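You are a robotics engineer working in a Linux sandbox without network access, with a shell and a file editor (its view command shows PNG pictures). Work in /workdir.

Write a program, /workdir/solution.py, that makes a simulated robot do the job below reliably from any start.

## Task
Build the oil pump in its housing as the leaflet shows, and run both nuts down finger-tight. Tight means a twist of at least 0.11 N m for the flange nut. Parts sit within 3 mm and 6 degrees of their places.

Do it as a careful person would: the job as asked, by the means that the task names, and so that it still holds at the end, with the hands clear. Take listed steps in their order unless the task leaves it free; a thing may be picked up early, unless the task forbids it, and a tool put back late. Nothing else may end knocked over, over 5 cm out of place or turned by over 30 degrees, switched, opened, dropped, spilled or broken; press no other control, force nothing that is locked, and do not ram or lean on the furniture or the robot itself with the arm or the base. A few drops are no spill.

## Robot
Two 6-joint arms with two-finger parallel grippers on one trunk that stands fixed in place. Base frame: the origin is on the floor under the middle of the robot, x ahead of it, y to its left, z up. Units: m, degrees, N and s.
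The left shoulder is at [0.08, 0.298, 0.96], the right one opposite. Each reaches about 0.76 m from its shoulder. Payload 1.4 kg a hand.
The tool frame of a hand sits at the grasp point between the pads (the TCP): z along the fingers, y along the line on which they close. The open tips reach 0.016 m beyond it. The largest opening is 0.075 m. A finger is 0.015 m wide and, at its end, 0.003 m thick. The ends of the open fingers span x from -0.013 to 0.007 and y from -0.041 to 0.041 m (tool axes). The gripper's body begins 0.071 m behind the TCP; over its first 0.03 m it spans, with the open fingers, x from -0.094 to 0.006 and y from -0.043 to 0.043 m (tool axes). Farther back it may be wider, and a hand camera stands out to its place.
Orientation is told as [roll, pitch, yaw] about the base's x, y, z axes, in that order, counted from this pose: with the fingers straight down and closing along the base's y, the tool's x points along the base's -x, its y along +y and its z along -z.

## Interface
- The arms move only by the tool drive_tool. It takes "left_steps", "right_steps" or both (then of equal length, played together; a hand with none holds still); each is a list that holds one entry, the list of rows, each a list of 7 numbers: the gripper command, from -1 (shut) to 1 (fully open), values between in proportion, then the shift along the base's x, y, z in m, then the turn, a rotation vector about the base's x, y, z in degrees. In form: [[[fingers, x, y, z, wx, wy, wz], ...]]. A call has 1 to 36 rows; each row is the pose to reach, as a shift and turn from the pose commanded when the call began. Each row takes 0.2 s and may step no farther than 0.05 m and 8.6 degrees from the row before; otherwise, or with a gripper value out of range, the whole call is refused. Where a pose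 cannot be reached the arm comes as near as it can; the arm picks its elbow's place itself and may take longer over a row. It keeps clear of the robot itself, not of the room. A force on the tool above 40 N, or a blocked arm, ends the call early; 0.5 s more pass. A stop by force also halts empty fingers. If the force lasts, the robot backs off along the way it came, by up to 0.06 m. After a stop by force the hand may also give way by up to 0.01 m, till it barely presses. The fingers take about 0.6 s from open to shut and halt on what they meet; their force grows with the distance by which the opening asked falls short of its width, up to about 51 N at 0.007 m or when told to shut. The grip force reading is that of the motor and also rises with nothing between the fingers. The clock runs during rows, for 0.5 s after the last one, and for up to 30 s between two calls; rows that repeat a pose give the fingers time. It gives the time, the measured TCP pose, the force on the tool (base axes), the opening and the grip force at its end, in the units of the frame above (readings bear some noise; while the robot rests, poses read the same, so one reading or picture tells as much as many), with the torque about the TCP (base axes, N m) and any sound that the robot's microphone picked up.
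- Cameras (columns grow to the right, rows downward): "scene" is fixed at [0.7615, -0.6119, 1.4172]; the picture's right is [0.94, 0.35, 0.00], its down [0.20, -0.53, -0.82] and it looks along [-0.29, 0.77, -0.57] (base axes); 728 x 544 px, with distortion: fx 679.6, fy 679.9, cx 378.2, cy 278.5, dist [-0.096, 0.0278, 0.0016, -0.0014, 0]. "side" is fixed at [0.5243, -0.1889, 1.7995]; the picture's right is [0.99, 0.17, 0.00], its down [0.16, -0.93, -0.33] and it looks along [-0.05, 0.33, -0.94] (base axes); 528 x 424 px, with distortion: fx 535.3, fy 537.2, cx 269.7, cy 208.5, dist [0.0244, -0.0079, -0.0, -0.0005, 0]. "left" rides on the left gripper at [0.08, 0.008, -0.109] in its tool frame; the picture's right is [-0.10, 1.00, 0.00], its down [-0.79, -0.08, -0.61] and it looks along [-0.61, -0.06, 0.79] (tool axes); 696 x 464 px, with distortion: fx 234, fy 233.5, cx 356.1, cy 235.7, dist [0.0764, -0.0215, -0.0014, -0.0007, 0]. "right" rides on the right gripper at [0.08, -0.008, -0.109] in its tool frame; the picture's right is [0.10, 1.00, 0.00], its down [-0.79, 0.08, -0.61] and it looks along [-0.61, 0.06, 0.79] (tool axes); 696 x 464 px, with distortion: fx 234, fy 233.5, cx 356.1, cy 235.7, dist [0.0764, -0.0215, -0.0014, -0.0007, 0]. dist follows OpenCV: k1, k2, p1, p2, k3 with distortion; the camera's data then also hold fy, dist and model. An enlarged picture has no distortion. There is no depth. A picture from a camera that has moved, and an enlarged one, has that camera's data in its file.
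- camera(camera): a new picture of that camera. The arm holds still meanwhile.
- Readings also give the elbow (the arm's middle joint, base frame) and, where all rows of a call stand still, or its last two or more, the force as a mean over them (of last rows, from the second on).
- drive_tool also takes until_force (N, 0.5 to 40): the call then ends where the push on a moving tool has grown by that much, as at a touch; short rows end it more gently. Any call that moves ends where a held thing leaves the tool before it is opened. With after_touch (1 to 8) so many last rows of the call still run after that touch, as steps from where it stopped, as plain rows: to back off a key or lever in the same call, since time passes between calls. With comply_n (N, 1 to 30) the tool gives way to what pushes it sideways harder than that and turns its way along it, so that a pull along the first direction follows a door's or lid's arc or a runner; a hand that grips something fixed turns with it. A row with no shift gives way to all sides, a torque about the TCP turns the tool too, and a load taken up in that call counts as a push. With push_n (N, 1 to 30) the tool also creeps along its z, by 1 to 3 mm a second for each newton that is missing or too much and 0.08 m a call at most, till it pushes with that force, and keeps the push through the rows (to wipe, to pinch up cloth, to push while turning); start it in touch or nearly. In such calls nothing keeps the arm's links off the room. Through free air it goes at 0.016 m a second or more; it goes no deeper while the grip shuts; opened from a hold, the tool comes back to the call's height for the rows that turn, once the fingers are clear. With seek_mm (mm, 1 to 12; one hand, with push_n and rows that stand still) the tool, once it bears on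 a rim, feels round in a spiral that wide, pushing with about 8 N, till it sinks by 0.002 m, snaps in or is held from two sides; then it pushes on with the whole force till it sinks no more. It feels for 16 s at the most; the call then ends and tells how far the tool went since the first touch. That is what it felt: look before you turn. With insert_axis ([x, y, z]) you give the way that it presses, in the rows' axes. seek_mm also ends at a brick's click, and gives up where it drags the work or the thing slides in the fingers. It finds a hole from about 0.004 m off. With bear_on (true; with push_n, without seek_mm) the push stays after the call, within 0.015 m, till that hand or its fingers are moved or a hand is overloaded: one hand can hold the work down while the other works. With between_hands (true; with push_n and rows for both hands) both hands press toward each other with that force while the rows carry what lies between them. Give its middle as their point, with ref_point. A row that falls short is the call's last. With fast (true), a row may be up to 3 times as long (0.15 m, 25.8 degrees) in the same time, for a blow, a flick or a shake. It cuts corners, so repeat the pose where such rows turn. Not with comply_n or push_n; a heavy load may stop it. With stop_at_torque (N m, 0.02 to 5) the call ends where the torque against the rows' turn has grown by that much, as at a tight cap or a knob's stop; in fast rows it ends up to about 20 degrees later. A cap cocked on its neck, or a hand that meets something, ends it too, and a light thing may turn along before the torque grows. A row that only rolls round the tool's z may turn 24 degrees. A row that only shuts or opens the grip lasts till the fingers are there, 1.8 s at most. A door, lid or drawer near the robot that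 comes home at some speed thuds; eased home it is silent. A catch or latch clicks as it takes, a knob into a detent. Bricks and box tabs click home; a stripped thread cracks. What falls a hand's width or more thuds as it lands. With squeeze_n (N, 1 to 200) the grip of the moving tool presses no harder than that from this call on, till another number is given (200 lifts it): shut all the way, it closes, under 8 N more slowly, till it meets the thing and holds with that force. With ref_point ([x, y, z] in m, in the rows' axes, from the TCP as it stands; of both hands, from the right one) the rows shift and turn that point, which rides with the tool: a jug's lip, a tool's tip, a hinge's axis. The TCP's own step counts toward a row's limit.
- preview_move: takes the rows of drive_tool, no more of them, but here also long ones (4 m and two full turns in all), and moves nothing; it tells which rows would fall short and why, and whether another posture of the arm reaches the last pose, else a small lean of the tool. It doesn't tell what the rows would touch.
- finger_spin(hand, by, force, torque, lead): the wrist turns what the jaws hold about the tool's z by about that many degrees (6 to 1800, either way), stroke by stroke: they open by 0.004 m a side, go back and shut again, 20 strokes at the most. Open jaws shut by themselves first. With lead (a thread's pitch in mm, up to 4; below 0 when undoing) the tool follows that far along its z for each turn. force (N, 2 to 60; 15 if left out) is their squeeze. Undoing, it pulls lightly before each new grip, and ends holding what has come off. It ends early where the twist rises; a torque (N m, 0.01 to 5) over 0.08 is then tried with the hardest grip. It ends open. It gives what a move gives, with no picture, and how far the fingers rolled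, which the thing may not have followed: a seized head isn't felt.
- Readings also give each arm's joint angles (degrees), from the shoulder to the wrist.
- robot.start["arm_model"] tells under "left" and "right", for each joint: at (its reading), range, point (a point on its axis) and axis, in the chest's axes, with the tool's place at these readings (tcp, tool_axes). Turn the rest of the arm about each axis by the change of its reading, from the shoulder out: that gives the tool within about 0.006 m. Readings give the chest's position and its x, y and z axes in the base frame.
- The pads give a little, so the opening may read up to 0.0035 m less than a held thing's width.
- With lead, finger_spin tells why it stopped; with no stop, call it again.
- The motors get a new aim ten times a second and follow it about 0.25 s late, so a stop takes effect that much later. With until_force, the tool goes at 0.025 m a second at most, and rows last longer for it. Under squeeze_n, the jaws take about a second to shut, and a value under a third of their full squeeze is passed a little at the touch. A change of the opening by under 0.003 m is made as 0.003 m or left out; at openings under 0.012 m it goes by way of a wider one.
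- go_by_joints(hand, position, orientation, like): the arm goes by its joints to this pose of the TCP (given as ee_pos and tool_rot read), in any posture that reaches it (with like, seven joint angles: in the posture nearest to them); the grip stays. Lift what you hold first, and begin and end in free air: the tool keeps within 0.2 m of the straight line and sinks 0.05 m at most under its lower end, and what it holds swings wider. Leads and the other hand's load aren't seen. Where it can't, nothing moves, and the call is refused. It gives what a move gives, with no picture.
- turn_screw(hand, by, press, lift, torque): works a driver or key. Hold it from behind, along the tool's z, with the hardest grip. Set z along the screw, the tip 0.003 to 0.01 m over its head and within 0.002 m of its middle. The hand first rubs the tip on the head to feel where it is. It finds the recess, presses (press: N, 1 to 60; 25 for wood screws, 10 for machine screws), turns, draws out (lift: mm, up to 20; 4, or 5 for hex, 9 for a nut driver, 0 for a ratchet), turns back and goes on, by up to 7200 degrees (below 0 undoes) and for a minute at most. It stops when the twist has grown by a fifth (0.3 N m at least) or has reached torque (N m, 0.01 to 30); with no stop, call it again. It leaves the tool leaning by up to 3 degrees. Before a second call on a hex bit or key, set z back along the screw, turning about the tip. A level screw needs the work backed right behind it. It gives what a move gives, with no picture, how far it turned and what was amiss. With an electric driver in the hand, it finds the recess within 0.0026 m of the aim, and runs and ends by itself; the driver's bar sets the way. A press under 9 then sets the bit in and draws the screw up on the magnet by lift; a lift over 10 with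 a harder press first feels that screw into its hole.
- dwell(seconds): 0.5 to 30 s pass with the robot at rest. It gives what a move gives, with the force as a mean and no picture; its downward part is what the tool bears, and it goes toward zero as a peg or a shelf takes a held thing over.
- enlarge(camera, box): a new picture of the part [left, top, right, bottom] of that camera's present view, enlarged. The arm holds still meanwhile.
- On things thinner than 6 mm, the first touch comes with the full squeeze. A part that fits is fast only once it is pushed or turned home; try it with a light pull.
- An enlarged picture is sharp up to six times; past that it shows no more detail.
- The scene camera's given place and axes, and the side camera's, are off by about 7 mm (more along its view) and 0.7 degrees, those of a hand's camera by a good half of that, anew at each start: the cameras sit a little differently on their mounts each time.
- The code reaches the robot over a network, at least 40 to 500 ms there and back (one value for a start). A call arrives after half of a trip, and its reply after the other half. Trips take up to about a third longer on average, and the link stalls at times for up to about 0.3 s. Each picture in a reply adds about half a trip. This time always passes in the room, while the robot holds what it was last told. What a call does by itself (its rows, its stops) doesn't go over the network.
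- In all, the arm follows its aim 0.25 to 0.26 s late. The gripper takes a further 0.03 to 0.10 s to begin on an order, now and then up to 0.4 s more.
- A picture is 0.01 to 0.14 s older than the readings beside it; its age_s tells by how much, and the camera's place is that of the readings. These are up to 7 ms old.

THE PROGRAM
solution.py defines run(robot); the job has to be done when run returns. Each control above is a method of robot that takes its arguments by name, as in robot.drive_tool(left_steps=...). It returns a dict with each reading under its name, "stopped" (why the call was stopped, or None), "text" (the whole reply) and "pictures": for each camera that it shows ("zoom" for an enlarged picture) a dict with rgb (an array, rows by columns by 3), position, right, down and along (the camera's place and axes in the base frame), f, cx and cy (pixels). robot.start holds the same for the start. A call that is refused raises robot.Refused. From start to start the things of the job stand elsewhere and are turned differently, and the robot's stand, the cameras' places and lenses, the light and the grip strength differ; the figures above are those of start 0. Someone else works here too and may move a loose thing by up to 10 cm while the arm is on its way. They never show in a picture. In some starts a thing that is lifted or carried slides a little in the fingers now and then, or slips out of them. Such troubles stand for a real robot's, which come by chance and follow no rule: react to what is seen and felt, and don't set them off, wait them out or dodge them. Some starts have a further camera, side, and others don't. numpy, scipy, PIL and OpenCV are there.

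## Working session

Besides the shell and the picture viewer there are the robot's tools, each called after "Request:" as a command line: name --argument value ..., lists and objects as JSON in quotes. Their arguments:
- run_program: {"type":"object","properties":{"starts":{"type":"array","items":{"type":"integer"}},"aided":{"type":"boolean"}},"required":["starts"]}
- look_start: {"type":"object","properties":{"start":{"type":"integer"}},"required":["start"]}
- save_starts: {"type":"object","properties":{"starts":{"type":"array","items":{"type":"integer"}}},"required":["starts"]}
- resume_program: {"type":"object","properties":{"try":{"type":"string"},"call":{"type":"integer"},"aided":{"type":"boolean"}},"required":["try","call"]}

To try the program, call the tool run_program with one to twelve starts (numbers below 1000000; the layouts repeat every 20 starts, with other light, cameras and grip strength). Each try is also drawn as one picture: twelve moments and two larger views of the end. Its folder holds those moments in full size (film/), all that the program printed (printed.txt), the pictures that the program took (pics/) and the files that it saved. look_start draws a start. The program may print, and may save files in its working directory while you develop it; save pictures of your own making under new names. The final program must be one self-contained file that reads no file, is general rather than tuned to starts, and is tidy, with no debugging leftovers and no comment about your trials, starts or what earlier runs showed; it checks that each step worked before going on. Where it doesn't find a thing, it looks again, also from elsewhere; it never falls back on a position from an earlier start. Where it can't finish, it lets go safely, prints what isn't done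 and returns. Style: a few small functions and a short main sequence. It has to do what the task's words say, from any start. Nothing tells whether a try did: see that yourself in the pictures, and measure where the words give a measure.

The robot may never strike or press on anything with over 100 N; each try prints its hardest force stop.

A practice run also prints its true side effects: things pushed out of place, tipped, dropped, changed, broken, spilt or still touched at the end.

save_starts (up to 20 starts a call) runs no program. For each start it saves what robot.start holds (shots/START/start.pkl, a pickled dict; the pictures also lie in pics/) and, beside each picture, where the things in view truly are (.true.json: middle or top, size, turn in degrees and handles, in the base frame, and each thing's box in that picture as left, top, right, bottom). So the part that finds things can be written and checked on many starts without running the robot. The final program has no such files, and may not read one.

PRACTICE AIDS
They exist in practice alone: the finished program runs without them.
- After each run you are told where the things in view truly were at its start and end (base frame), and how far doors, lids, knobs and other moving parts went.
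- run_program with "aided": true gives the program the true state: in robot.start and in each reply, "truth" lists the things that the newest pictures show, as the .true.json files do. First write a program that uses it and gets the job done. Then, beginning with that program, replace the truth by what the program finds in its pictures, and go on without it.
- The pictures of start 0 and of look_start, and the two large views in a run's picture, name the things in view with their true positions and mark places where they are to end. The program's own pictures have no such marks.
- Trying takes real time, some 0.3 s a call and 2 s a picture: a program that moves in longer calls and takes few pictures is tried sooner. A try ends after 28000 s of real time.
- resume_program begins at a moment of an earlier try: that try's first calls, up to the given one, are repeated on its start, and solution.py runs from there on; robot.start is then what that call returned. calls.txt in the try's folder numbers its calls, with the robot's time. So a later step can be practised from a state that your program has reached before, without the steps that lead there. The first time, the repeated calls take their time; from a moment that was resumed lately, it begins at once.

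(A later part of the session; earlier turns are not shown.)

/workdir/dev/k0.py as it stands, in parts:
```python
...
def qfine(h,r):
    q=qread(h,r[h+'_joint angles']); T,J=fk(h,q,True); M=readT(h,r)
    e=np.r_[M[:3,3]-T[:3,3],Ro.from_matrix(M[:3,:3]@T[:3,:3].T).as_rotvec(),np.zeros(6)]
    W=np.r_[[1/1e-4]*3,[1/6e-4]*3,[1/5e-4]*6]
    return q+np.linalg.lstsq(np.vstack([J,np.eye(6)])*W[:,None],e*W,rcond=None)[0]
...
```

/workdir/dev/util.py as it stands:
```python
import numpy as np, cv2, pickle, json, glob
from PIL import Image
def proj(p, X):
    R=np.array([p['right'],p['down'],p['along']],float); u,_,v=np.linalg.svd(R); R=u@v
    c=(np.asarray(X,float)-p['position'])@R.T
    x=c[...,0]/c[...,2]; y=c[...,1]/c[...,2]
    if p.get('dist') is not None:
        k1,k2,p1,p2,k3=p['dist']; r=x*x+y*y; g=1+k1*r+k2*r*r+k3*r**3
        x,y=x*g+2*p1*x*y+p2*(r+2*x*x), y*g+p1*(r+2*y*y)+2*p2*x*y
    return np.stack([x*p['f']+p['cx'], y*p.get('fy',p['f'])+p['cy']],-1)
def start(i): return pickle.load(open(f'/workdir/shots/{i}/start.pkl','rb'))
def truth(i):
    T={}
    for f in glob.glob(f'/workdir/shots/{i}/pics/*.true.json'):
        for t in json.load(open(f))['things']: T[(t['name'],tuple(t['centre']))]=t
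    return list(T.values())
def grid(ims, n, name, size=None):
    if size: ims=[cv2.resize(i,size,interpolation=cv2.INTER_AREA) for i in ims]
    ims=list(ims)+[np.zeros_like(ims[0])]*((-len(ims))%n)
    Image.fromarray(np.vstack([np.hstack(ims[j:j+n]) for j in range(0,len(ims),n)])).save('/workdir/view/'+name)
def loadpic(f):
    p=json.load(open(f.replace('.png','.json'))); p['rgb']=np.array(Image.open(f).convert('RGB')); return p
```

```bash
cd /workdir/dev && cat > fr2.py <<'EOF'
from util import *; from k0 import *
np.set_printoptions(precision=2,suppress=True,linewidth=200)
out,logs=pickle.load(open(f'../runs/005_start7/data.pkl','rb'))
h='left'
log9=pickle.load(open(f'../runs/006_start9/data.pkl','rb'))
for log in (logs[h][30:-1],log9[2:]):
    qc=np.array([ik(h,Ts[-1]) for Ts,r in log]); q=np.array([qfine(h,r) for Ts,r in log])
    W=np.array([np.r_[r.get(h+'_mean force',r[h+'_wrist_force']),r[h+'_torque']] for Ts,r in log])
    A=np.c_[np.degrees(qc-q),np.ones(len(q))]; M=np.linalg.lstsq(A,W,rcond=None)[0]
    print(M.T,(W-A@M).std(0))
    J=fk(h,q.mean(0),True)[1]
    print(-np.linalg.pinv(J[:3].T)@np.diag([80,80,80,10,10,10])*np.pi/180)
for Ts,r in log9[-100:]:
    print(np.degrees(ik(h,Ts[-1])-qfine(h,r)),np.degrees(qfine(h,r)),r[h+'_wrist_force'],r[h+'_torque'])
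EOF
python3 fr2.py
```

```text
[[-0.48 -2.44  5.04  0.72 -0.44  0.66 -0.07]
 [-1.82  1.57 -3.15 -0.35  0.32 -0.25  0.08]
 [-0.04  0.96  2.17 -0.03 -0.2   0.29 -0.02]
 [-0.04  0.01 -0.01 -0.06 -0.09  0.05 -0.01]
 [-0.02  0.01  0.01 -0.09  0.04 -0.01 -0.  ]
 [ 0.01 -0.   -0.01  0.   -0.03 -0.11  0.  ]] [1.93 1.23 0.61 0.02 0.03 0.03]
[[-1.28 -1.71  2.13  0.4  -0.05  0.02]
 [-2.05  1.1  -1.37 -0.25 -0.08  0.02]
 [-0.01  2.79  0.24 -0.15  0.   -0.  ]]
[[ 1.07 -2.25  2.78  2.01 -1.82  2.65  0.87]
 [-2.53  1.35 -1.65 -1.27  1.06 -1.06 -0.74]
 [ 0.48  1.17  1.47  0.33 -0.25 -0.07  0.38]
 [ 0.01  0.01 -0.02 -0.05 -0.07  0.03  0.01]
 [ 0.01  0.01 -0.01 -0.06 -0.01  0.02  0.01]
 [ 0.01 -0.01 -0.01  0.01 -0.01 -0.08  0.02]] [3.21 2.02 1.   0.03 0.04 0.03]
[[-1.28 -1.67  2.14  0.39 -0.05  0.02]
 [-2.06  1.05 -1.35 -0.25 -0.08  0.02]
 [-0.    2.83  0.2  -0.16  0.   -0.  ]]
[-0.18 -2.05 -0.33  0.24 -0.13 -0.02] [-32.14  46.43 -25.38 -45.28  -1.    -2.41] [-0.4, 0.4, -3.6] [-0.04, -0.06, 0.04]
[-0.18 -2.15 -0.33  0.24 -0.13 -0.02] [-32.14  46.43 -25.38 -45.28  -1.    -2.41] [0.2, 0.8, -4.2] [-0.05, -0.1, 0.02]
[-0.14 -0.72 -0.32  0.25 -0.15 -0.04] [-32.18  46.5  -25.4  -45.29  -0.99  -2.4 ] [-2.6, 2.0, -1.0] [0.02, -0.01, 0.02]
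[-0.14 -0.69  0.29  0.27 -0.15 -0.04] [-32.18  46.47 -25.33 -45.32  -0.99  -2.4 ] [4.4, -1.9, 0.5] [0.02, -0.01, -0.01]
[-0.14 -0.73  0.47  0.17 -0.15 -0.03] [-32.17  46.52 -25.41 -45.21  -0.98  -2.4 ] [-2.4, 2.1, -1.3] [-0.04, -0.1, 0.02]
[-0.14 -0.7   0.49  0.25 -0.15 -0.03] [-32.17  46.48 -25.32 -45.3   -0.98  -2.4 ] [1.5, -0.5, -1.2] [-0.01, -0.05, 0.01]
[-0.15 -0.7   0.47  0.27 -0.15 -0.03] [-32.16  46.48 -25.21 -45.31  -0.98  -2.4 ] [7.4, -4.2, 1.0] [0.02, 0.0, 0.02]
[-0.15 -0.67  0.44  0.27 -0.15 -0.03] [-32.16  46.45 -25.08 -45.32  -0.98  -2.41] [7.0, -4.3, 0.9] [-0.02, 0.0, 0.02]
[-0.15 -0.65  0.36  0.27 -0.16 -0.03] [-32.16  46.43 -24.89 -45.31  -0.98  -2.41] [7.7, -4.1, 2.0] [0.03, 0.01, 0.04]
[-0.15 -0.72  0.54  0.24 -0.16 -0.03] [-32.16  46.5  -24.97 -45.28  -0.98  -2.41] [2.0, -1.1, 1.3] [0.01, -0.01, 0.04]
[-0.15 -0.68  0.58  0.26 -0.16 -0.03] [-32.17  46.47 -24.91 -45.31  -0.98  -2.4 ] [6.0, -4.0, -0.1] [0.04, -0.01, 0.0]
[-0.15 -0.68  0.68  0.26 -0.16 -0.03] [-32.17  46.47 -24.91 -45.31  -0.98  -2.4 ] [5.8, -4.1, 1.1] [0.03, 0.04, 0.05]
[-0.15 -0.63  0.17  0.26 -0.17 -0.02] [-32.16  46.41 -24.31 -45.31  -0.97  -2.41] [8.0, -4.1, 0.3] [0.0, 0.03, 0.04]
[-0.15 -0.7   0.35  0.23 -0.17 -0.02] [-32.16  46.48 -24.39 -45.28  -0.97  -2.41] [-0.1, 0.0, -1.2] [-0.04, -0.07, 0.05]
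[-0.19 -0.69  0.45  0.23 -0.15 -0.01] [-32.12  46.48 -24.38 -45.27  -0.98  -2.43] [0.9, -0.3, -0.8] [-0.04, -0.04, 0.03]
[-0.15 -0.66  0.49  0.25 -0.17 -0.02] [-32.16  46.44 -24.32 -45.3   -0.97  -2.41] [5.1, -3.6, 0.9] [0.0, -0.02, 0.04]
[-0.2  -0.64  0.27  0.27 -0.13 -0.04] [-32.12  46.43 -24.01 -45.32  -1.01  -2.39] [7.6, -4.0, -0.1] [-0.01, 0.01, 0.02]
[-0.15 -0.66  0.33  0.24 -0.14 -0.02] [-32.17  46.45 -23.97 -45.28  -1.    -2.41] [7.2, -4.0, 1.0] [0.01, 0.04, 0.01]
[-0.15 -0.66  0.43  0.24 -0.14 -0.02] [-32.17  46.45 -23.97 -45.28  -1.    -2.41] [7.6, -4.1, 0.8] [0.02, 0.01, 0.01]
[-0.14 -0.69  0.57  0.23 -0.13 -0.02] [-32.17  46.48 -24.   -45.28  -1.    -2.41] [6.0, -2.9, 0.0] [0.0, -0.03, 0.05]
[-0.18 -0.66  0.52  0.23 -0.12 -0.01] [-32.13  46.44 -23.86 -45.27  -1.01  -2.43] [7.2, -5.1, 0.8] [-0.02, 0.01, 0.04]
[-0.22 -0.63  0.36  0.25 -0.14 -0.03] [-32.09  46.41 -23.6  -45.3   -1.    -2.4 ] [7.4, -4.2, 0.3] [0.0, 0.05, 0.04]
[-0.16 -0.69  0.55  0.22 -0.14 -0.01] [-32.15  46.48 -23.68 -45.27  -0.99  -2.42] [2.5, -1.0, -0.3] [-0.04, -0.06, 0.02]
[-0.15 -0.66  0.59  0.25 -0.14 -0.02] [-32.17  46.44 -23.63 -45.29  -0.99  -2.42] [6.2, -3.5, 0.9] [0.03, 0.01, 0.03]
[-0.15 -0.64  0.66  0.26 -0.14 -0.02] [-32.17  46.42 -23.6  -45.31  -0.99  -2.42] [7.2, -4.6, 0.9] [0.02, -0.01, 0.05]
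[-0.16 -0.66  0.43  0.24 -0.15 -0.01] [-32.15  46.45 -23.27 -45.28  -0.99  -2.43] [6.3, -4.2, 1.6] [0.01, 0.02, 0.03]
[-0.15 -0.65  0.25  0.26 -0.16 -0.05] [-32.17  46.44 -22.98 -45.31  -0.98  -2.38] [3.9, -2.4, 0.1] [-0.05, -0.01, -0.02]
[-0.18 -0.71 -1.46  0.24 -0.14 -0.05] [-32.14  46.49 -23.1  -45.29  -0.99  -2.39] [-4.4, 2.9, -3.2] [0.03, 0.01, 0.02]
[-0.2  -0.69 -1.06  0.23 -0.14 -0.04] [-32.11  46.47 -23.61 -45.28  -1.    -2.39] [-3.6, 3.3, -2.9] [0.0, -0.06, 0.07]
[-0.22 -0.71 -0.77  0.24 -0.13 -0.03] [-32.09  46.49 -23.99 -45.28  -1.    -2.4 ] [-4.0, 1.9, -2.9] [0.0, -0.06, 0.06]
[-0.22 -0.71 -0.87  0.24 -0.13 -0.03] [-32.09  46.49 -23.99 -45.28  -1.    -2.4 ] [-5.0, 2.7, -3.6] [-0.04, -0.04, 0.07]
[-0.28 -0.67 -1.03  0.26 -0.12 -0.01] [-32.03  46.45 -23.93 -45.3   -1.01  -2.43] [-2.3, 0.6, -2.4] [0.03, -0.03, 0.06]
[-0.24 -0.72 -0.88  0.24 -0.13 -0.03] [-32.08  46.5  -24.18 -45.28  -1.    -2.41] [-4.1, 2.7, -2.3] [0.02, -0.07, 0.06]
[-0.23 -0.71 -0.98  0.24 -0.13 -0.03] [-32.09  46.5  -24.18 -45.28  -1.01  -2.4 ] [-2.1, 1.8, -2.1] [0.01, 0.02, 0.09]
[-0.23 -0.71 -1.08  0.24 -0.13 -0.03] [-32.09  46.5  -24.18 -45.28  -1.01  -2.4 ] [-0.8, 1.0, -2.6] [-0.01, 0.02, 0.05]
[-0.22 -0.71 -0.97  0.24 -0.12 -0.04] [-32.1   46.49 -24.39 -45.29  -1.01  -2.4 ] [-4.1, 3.3, -3.1] [-0.01, -0.04, 0.08]
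[-0.22 -0.71 -1.07  0.24 -0.12 -0.04] [-32.1   46.49 -24.39 -45.29  -1.01  -2.4 ] [-0.7, 0.9, -2.3] [0.0, -0.01, 0.04]
[-0.21 -0.71 -0.89  0.23 -0.12 -0.04] [-32.11  46.49 -24.67 -45.27  -1.02  -2.39] [-3.4, 2.7, -2.7] [0.01, -0.07, 0.06]
[-0.22 -0.7  -1.    0.22 -0.12 -0.04] [-32.1   46.48 -24.67 -45.27  -1.01  -2.39] [-2.3, 2.7, -2.7] [-0.01, 0.0, 0.04]
[-0.28 -0.69 -1.1   0.21 -0.11 -0.02] [-32.04  46.47 -24.66 -45.25  -1.03  -2.42] [-1.9, 1.3, -2.6] [0.01, -0.04, 0.09]
[-0.24 -0.7  -0.89  0.22 -0.12 -0.03] [-32.07  46.48 -24.97 -45.27  -1.02  -2.4 ] [-2.6, 1.0, -2.7] [-0.01, -0.03, 0.06]
[-0.24 -0.7  -0.99  0.22 -0.12 -0.03] [-32.08  46.48 -24.97 -45.27  -1.02  -2.4 ] [-4.2, 2.6, -2.4] [0.0, -0.03, 0.07]
[-0.21 -0.73 -0.46  0.16 -0.14 -0.05] [-32.1   46.51 -25.6  -45.2   -0.99  -2.39] [-4.8, 3.0, -3.3] [0.0, -0.07, 0.09]
[-0.23 -0.72 -0.26  0.16 -0.14 -0.04] [-32.08  46.5  -25.91 -45.2   -0.99  -2.39] [-4.5, 3.2, -2.9] [-0.01, -0.07, 0.05]
[-0.23 -0.72 -0.36  0.16 -0.14 -0.04] [-32.08  46.5  -25.91 -45.2   -0.99  -2.39] [-3.5, 2.6, -2.6] [-0.02, -0.03, 0.07]
[-0.23 -0.7  -0.49  0.23 -0.14 -0.04] [-32.08  46.48 -25.88 -45.27  -1.    -2.39] [-0.9, 0.8, -1.2] [0.0, -0.04, 0.03]
[-0.23 -0.7  -0.59  0.23 -0.14 -0.04] [-32.08  46.48 -25.88 -45.27  -1.    -2.39] [-1.1, 1.3, -1.6] [-0.02, -0.04, 0.05]
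[-0.22 -0.71 -0.65  0.18 -0.14 -0.05] [-32.09  46.49 -25.91 -45.22  -1.    -2.39] [-5.6, 3.2, -2.8] [-0.02, -0.09, 0.03]
[-0.28 -0.71 -0.69  0.23 -0.12 -0.03] [-32.03  46.49 -25.97 -45.27  -1.01  -2.41] [1.0, -2.2, -0.9] [0.02, 0.02, 0.05]
[-0.26 -0.71 -0.79  0.23 -0.12 -0.03] [-32.05  46.49 -25.98 -45.27  -1.01  -2.4 ] [0.1, -0.4, -0.4] [0.05, -0.02, 0.07]
[-0.23 -0.71 -0.88  0.24 -0.14 -0.04] [-32.08  46.49 -25.98 -45.28  -1.    -2.39] [-4.4, 2.4, -3.5] [-0.03, -0.05, 0.1]
[-0.23 -0.69  0.2   0.26 -0.14 -0.04] [-32.08  46.47 -25.91 -45.31  -1.    -2.39] [4.3, -2.9, 1.3] [-0.04, 0.0, 0.07]
[-0.2  -0.68  0.08  0.77 -0.13 -0.02] [-32.11  46.46 -25.8  -45.27  -1.01  -2.42] [7.7, -4.2, 1.2] [0.03, 0.01, 0.05]
[-0.22 -0.68 -0.32  0.87 -0.15 -0.04] [-32.09  46.47 -25.39 -45.27  -0.99  -2.39] [6.9, -4.0, 0.4] [-0.01, 0.0, 0.04]
[-0.23 -0.69 -0.31  0.98 -0.15 -0.04] [-32.09  46.47 -25.4  -45.28  -0.99  -2.39] [3.9, -3.7, 0.0] [-0.03, -0.02, 0.08]
[-0.19 -0.69 -0.29  1.02 -0.13 -0.02] [-32.13  46.47 -25.42 -45.21  -1.    -2.41] [2.2, -2.2, 0.0] [-0.06, -0.07, 0.0]
[-0.19 -0.69 -0.29  1.12 -0.13 -0.02] [-32.13  46.47 -25.42 -45.21  -1.    -2.41] [2.7, -1.0, -1.0] [-0.07, -0.07, 0.0]
[-0.17 -0.67 -0.32  1.27 -0.13 -0.03] [-32.14  46.46 -25.39 -45.26  -1.    -2.41] [5.2, -3.1, -0.9] [-0.05, -0.08, 0.06]
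[-0.17 -0.65 -0.45  1.38 -0.13 -0.03] [-32.14  46.43 -25.27 -45.27  -1.    -2.41] [8.8, -4.8, 0.8] [-0.02, -0.05, 0.01]
[-0.21 -0.64 -0.53  1.5  -0.15 -0.05] [-32.1   46.42 -25.18 -45.3   -0.99  -2.39] [7.6, -4.3, 0.4] [-0.01, -0.05, 0.03]
[-0.23 -0.72 -0.41  0.7  -0.16 -0.03] [-32.09  46.5  -25.31 -44.4   -0.97  -2.4 ] [-1.8, 0.5, -2.8] [-0.05, -0.09, 0.06]
[-0.2  -0.74 -0.41  0.64 -0.16 -0.04] [-32.11  46.52 -25.3  -44.23  -0.97  -2.39] [-2.5, 1.7, -2.4] [-0.06, -0.09, 0.06]
[-0.2  -0.72 -0.41  0.73 -0.16 -0.04] [-32.12  46.5  -25.3  -44.22  -0.97  -2.39] [-1.3, 0.3, -1.4] [-0.05, -0.09, 0.04]
[-0.15 -0.72 -0.45  0.88 -0.17 -0.02] [-32.17  46.5  -25.27 -44.28  -0.97  -2.41] [1.8, -1.4, -1.1] [-0.08, -0.06, 0.06]
[-0.18 -0.68 -0.5   1.   -0.15 -0.01] [-32.13  46.46 -25.21 -44.3   -0.98  -2.42] [5.0, -2.2, -0.2] [-0.02, -0.02, 0.07]
[-0.18 -0.65 -0.53  1.11 -0.15 -0.01] [-32.13  46.43 -25.18 -44.31  -0.98  -2.42] [5.1, -2.5, -0.5] [0.01, -0.09, 0.04]
[-0.22 -0.72 -0.42  1.   -0.13 -0.03] [-32.1   46.5  -25.29 -44.09  -1.    -2.4 ] [1.2, -1.7, -1.3] [-0.05, -0.12, 0.06]
[-0.19 -0.67 -0.48  1.11 -0.12 -0.01] [-32.13  46.46 -25.23 -44.11  -1.02  -2.43] [4.1, -1.8, -1.2] [-0.06, -0.08, 0.05]
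[-0.19 -0.65 -0.51  1.22 -0.12 -0.01] [-32.13  46.43 -25.21 -44.12  -1.02  -2.43] [7.5, -3.8, 1.2] [-0.03, -0.07, 0.05]
[-0.19 -0.65 -0.51  1.32 -0.12 -0.01] [-32.13  46.43 -25.21 -44.12  -1.02  -2.43] [7.6, -4.7, 0.0] [-0.05, -0.05, 0.05]
[-0.21 -0.64 -0.51  1.42 -0.13 -0.04] [-32.1   46.43 -25.2  -44.11  -1.    -2.4 ] [8.5, -5.7, -0.2] [-0.04, -0.02, 0.07]
[-0.18 -0.65 -0.93  1.51 -0.13 -0.01] [-32.13  46.43 -24.79 -44.11  -1.01  -2.43] [8.1, -4.4, -0.1] [-0.02, -0.03, 0.02]
[-0.18 -0.66 -0.93  1.62 -0.13 -0.01] [-32.13  46.44 -24.78 -44.11  -1.01  -2.43] [7.7, -4.4, 0.5] [0.0, -0.02, 0.04]
[-0.16 -0.67 -0.91  1.46 -0.15 -0.01] [-32.16  46.45 -24.8  -43.86  -0.99  -2.42] [1.3, -0.6, -2.1] [-0.06, -0.1, 0.05]
[-0.15 -0.64 -0.94  1.5  -0.15 -0.02] [-32.17  46.42 -24.78 -43.79  -0.99  -2.42] [4.9, -3.5, -0.8] [0.01, -0.02, 0.03]
[-0.15 -0.63 -0.93  1.59 -0.15 -0.02] [-32.17  46.41 -24.78 -43.79  -0.99  -2.42] [5.8, -4.2, 0.5] [-0.05, -0.04, 0.04]
[-0.19 -0.64 -0.92  0.16 -0.14 -0.04] [-32.12  46.42 -24.79 -43.8   -1.    -2.39] [3.0, -1.7, -0.6] [0.02, 0.04, 0.0]
[-0.19 -0.67 -0.89  0.05 -0.14 -0.04] [-32.12  46.45 -24.82 -43.8   -1.    -2.39] [2.3, -1.4, -1.5] [0.03, 0.03, 0.02]
[-0.2  -0.68 -0.89 -0.04 -0.14 -0.04] [-32.12  46.46 -24.82 -43.81  -0.99  -2.4 ] [-1.2, 0.8, -2.4] [0.0, 0.02, 0.0]
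[-0.2  -0.63 -0.95 -0.08 -0.14 -0.04] [-32.11  46.42 -24.76 -43.86  -0.99  -2.4 ] [2.5, -1.2, -1.1] [0.07, 0.04, 0.04]
[-0.2  -0.64 -0.94 -0.18 -0.14 -0.04] [-32.12  46.42 -24.77 -43.86  -0.99  -2.4 ] [2.7, -1.3, -0.9] [0.08, 0.03, 0.03]
[-0.2  -0.64 -0.94 -0.28 -0.14 -0.04] [-32.12  46.42 -24.77 -43.86  -0.99  -2.4 ] [2.7, -1.8, -1.2] [0.08, 0.07, 0.09]
[-0.2  -0.64 -0.94 -0.38 -0.14 -0.04] [-32.12  46.42 -24.77 -43.86  -0.99  -2.4 ] [2.4, -2.6, -0.7] [0.08, 0.04, 0.06]
[-0.2  -0.68 -0.88 -0.54 -0.14 -0.04] [-32.11  46.46 -24.83 -43.81  -0.99  -2.4 ] [-1.0, 0.2, -2.2] [0.09, 0.03, 0.04]
[-0.2  -0.68 -0.88 -0.64 -0.14 -0.04] [-32.11  46.46 -24.83 -43.81  -0.99  -2.4 ] [-0.5, 0.2, -1.9] [0.09, 0.0, 0.04]
[-0.21 -0.67 -0.91 -0.32 -0.14 -0.03] [-32.1   46.45 -24.8  -44.23  -1.    -2.4 ] [3.5, -2.2, -0.6] [0.1, 0.1, 0.1]
[-0.23 -0.65 -0.94 -0.24 -0.13 -0.03] [-32.08  46.43 -24.78 -44.4   -1.    -2.41] [5.3, -3.5, -0.7] [0.1, 0.09, 0.07]
[-0.2  -0.69 -0.89 -0.33 -0.13 -0.04] [-32.11  46.47 -24.82 -44.41  -1.    -2.39] [0.4, 0.2, -2.1] [0.05, 0.04, 0.04]
[-0.18 -0.69 -0.87 -0.42 -0.13 -0.05] [-32.13  46.48 -24.84 -44.43  -1.01  -2.39] [-1.6, -0.2, -2.8] [0.05, 0.03, 0.08]
[-0.18 -0.69 -0.87 -0.52 -0.13 -0.05] [-32.13  46.47 -24.84 -44.42  -1.01  -2.39] [-1.5, 0.6, -1.2] [0.07, 0.02, 0.05]
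[-0.2  -0.65 -0.94 -0.37 -0.13 -0.04] [-32.11  46.43 -24.77 -44.68  -1.01  -2.39] [3.5, -2.5, -1.4] [0.11, 0.08, 0.08]
[-0.2  -0.66 -0.91 -0.22 -0.12 -0.05] [-32.12  46.45 -24.8  -44.92  -1.01  -2.39] [4.4, -2.1, -0.6] [0.06, 0.07, 0.04]
[-0.2  -0.66 -0.91 -0.32 -0.12 -0.05] [-32.12  46.45 -24.8  -44.92  -1.01  -2.39] [3.2, -2.3, -0.3] [0.09, 0.08, 0.02]
[-0.2  -0.66 -0.91 -0.42 -0.12 -0.05] [-32.12  46.45 -24.8  -44.92  -1.01  -2.39] [4.1, -2.1, -0.6] [0.1, 0.07, 0.08]
[-0.2  -0.7  -0.88 -0.52 -0.12 -0.04] [-32.11  46.49 -24.83 -44.93  -1.01  -2.39] [-1.3, 0.9, -1.9] [0.08, 0.03, 0.05]
[-0.2  -0.7  -0.88 -0.62 -0.12 -0.04] [-32.11  46.49 -24.83 -44.93  -1.01  -2.39] [0.1, 0.1, -2.3] [0.09, 0.04, 0.03]
[-0.22 -0.67 -0.93 -0.23 -0.12 -0.04] [-32.09  46.45 -24.78 -45.42  -1.02  -2.39] [4.8, -2.6, -0.3] [0.12, 0.07, 0.07]
[-0.19 -0.67 -0.94 -0.25 -0.11 -0.05] [-32.13  46.45 -24.78 -45.49  -1.02  -2.38] [2.5, -0.7, -0.2] [0.05, 0.03, 0.04]
[-0.19 -0.67 -0.94 -0.35 -0.11 -0.05] [-32.13  46.45 -24.78 -45.49  -1.02  -2.38] [2.2, -1.2, 0.0] [0.08, 0.08, 0.04]
[-0.21 -0.71 -0.87 -0.51 -0.11 -0.04] [-32.1   46.49 -24.84 -45.43  -1.02  -2.39] [-0.5, 0.7, -1.8] [0.04, 0.01, 0.04]
```

```bash
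cd /workdir/dev && cat > v1.py <<'EOF'
from util import *
out,logs=pickle.load(open(f'../runs/005_start7/data.pkl','rb'))
z=[o for o in out if o[0] in('left','right') and o[1]=='jig']
grid([z[i][2]['rgb'] for i in (0,1,2,3,9,12,28,30,33)],3,'a.png',(650,433))
EOF
python3 v1.py
```

```text
(no output)
```

View /workdir/view/a.png

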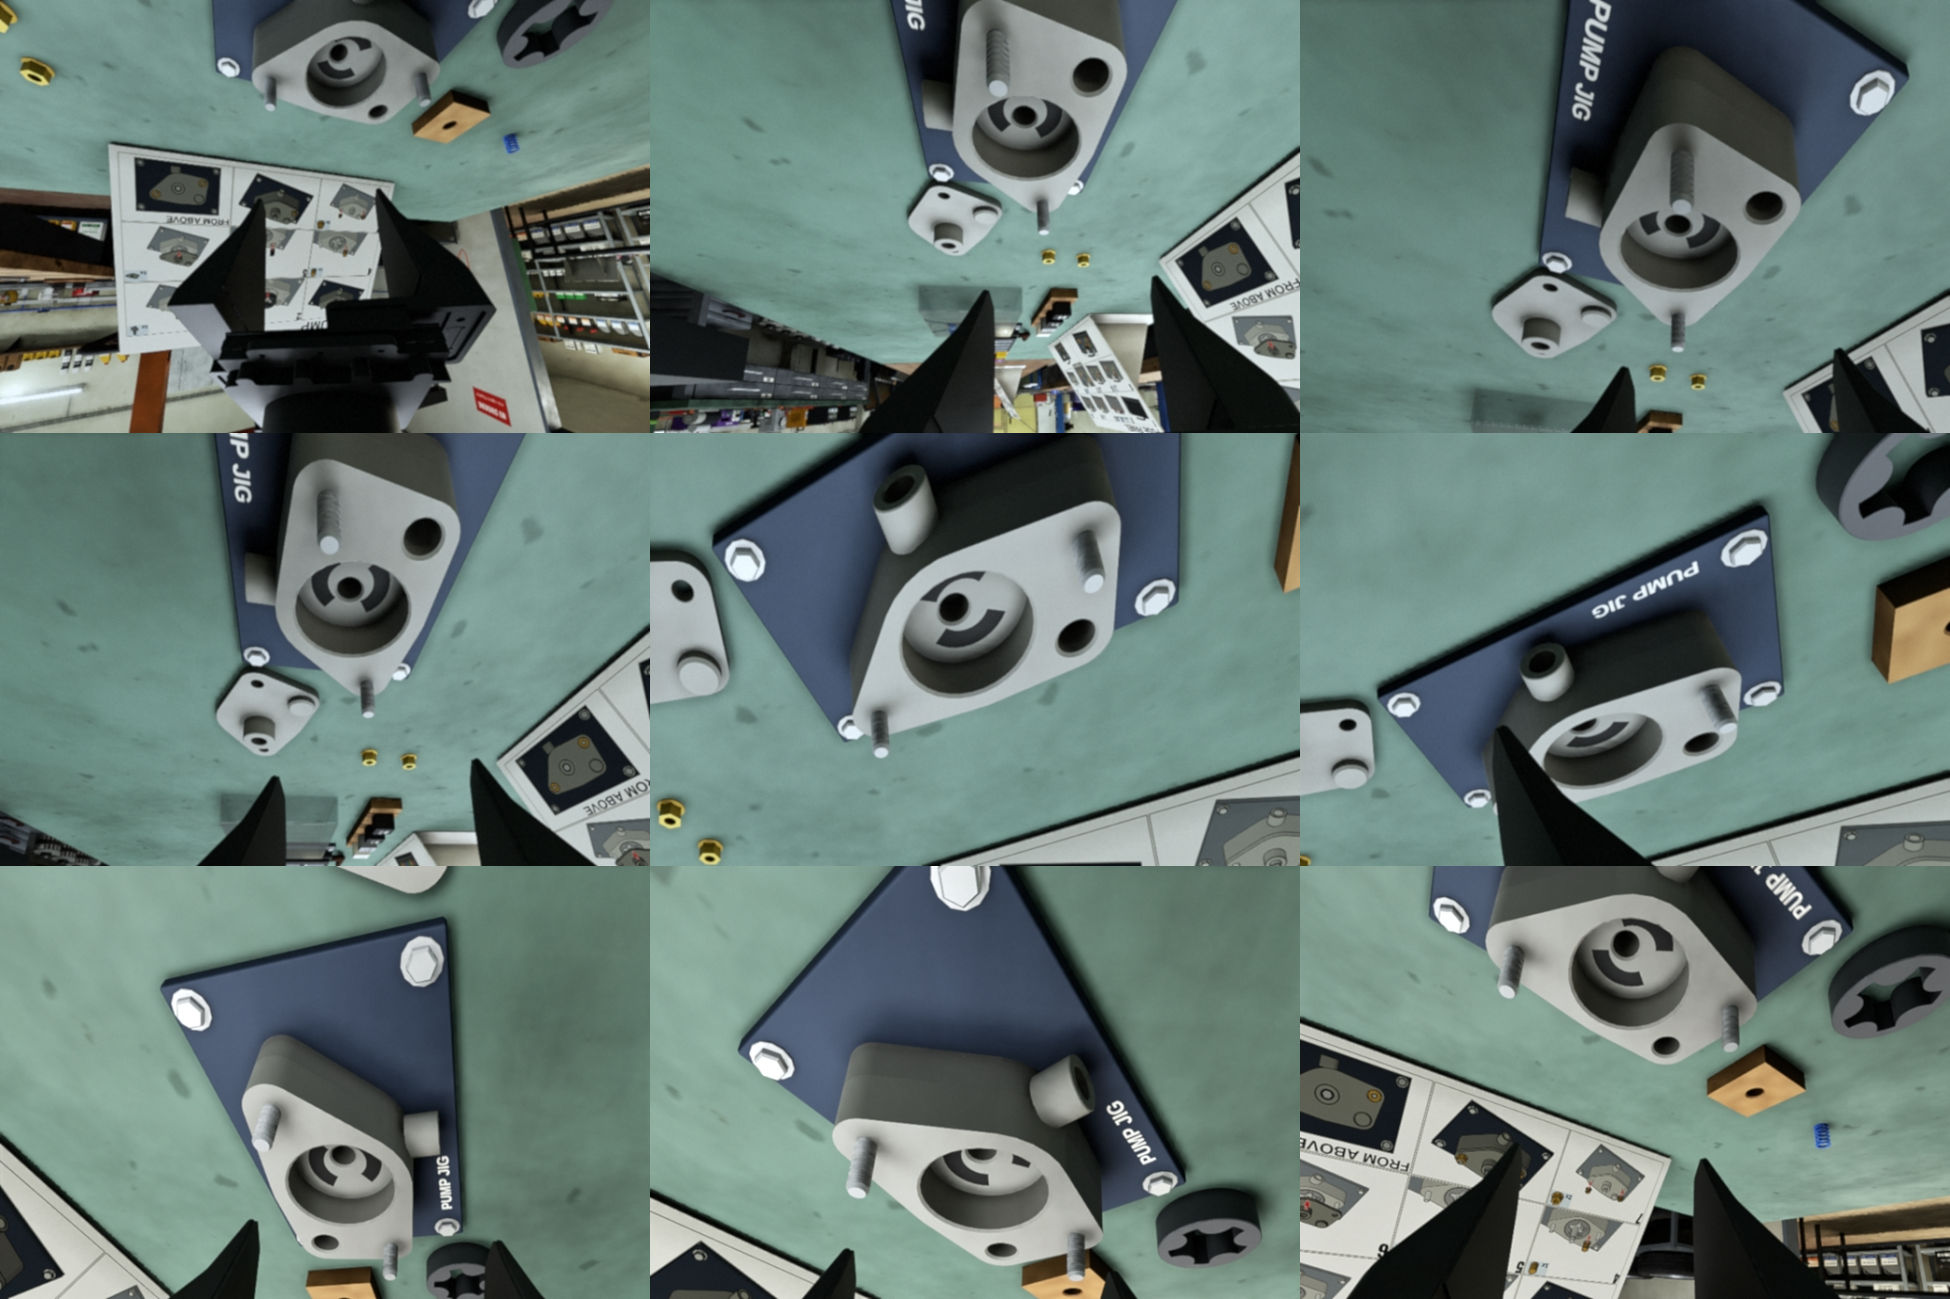

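```bash
cd /workdir/dev && cat >> util.py <<'EOF'
def ortho(p,c,yaw,z,half,res,step=0.01,T=None):
    hx,hy=half if np.ndim(half) else (half,half)
    xs=np.arange(-hx,hx,res); ys=np.arange(hy,-hy,-res); x,y=np.meshgrid(xs,ys); a=np.radians(yaw)
    X=np.stack([c[0]+x*np.cos(a)-y*np.sin(a),c[1]+x*np.sin(a)+y*np.cos(a),0*x+z],-1)
    if T is not None: X=X@T[:3,:3].T+T[:3,3]
    uv=proj(p,X).astype(np.float32); im=cv2.remap(p['rgb'],uv[...,0],uv[...,1],cv2.INTER_CUBIC)
    if step:
      for gx in np.arange(-20,21)*step:
        for gy in np.arange(-20,21)*step:
            cv2.circle(im,(int(round((gx+hx)/res)),int(round((hy-gy)/res))),2 if gx==gy==0 else 1,(255,0,0),-1)
    return im
EOF
cat > v2.py <<'EOF'
from util import *
ims=[]
for st in (7,27):
    out,logs=pickle.load(open(f'../runs/005_start{st}/data.pkl','rb'))
    S={o[1]:o for o in out if o[0]=='side'}; p=S['jig'][2]; print(p['position'],p['f'])
ims=[ortho(p,(0.52,0.02),-90,z,0.1,0.0003) for z in(0.748,0.783)]
t=S['pump cover'][3]; ims.append(ortho(S['pump cover'][2],t['centre'],t['yaw'],0.747,0.1,0.0003))
t=S['outer rotor'][3]; ims.append(ortho(S['outer rotor'][2],t['centre'],t['yaw'],0.76,0.05,0.00015))
t=S['inner rotor'][3]; ims.append(ortho(S['inner rotor'][2],t['centre'],t['yaw'],0.768,0.05,0.00015))
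t=S['flange nut'][3]; ims.append(ortho(S['flange nut'][2],t['centre'],t['yaw'],0.751,0.05,0.00015))
grid(ims,3,'a.png')
EOF
python3 v2.py
```

```text
[0.1805 0.0125 1.8433] 2319.5
[0.5724 0.0408 1.862 ] 2223.6
```

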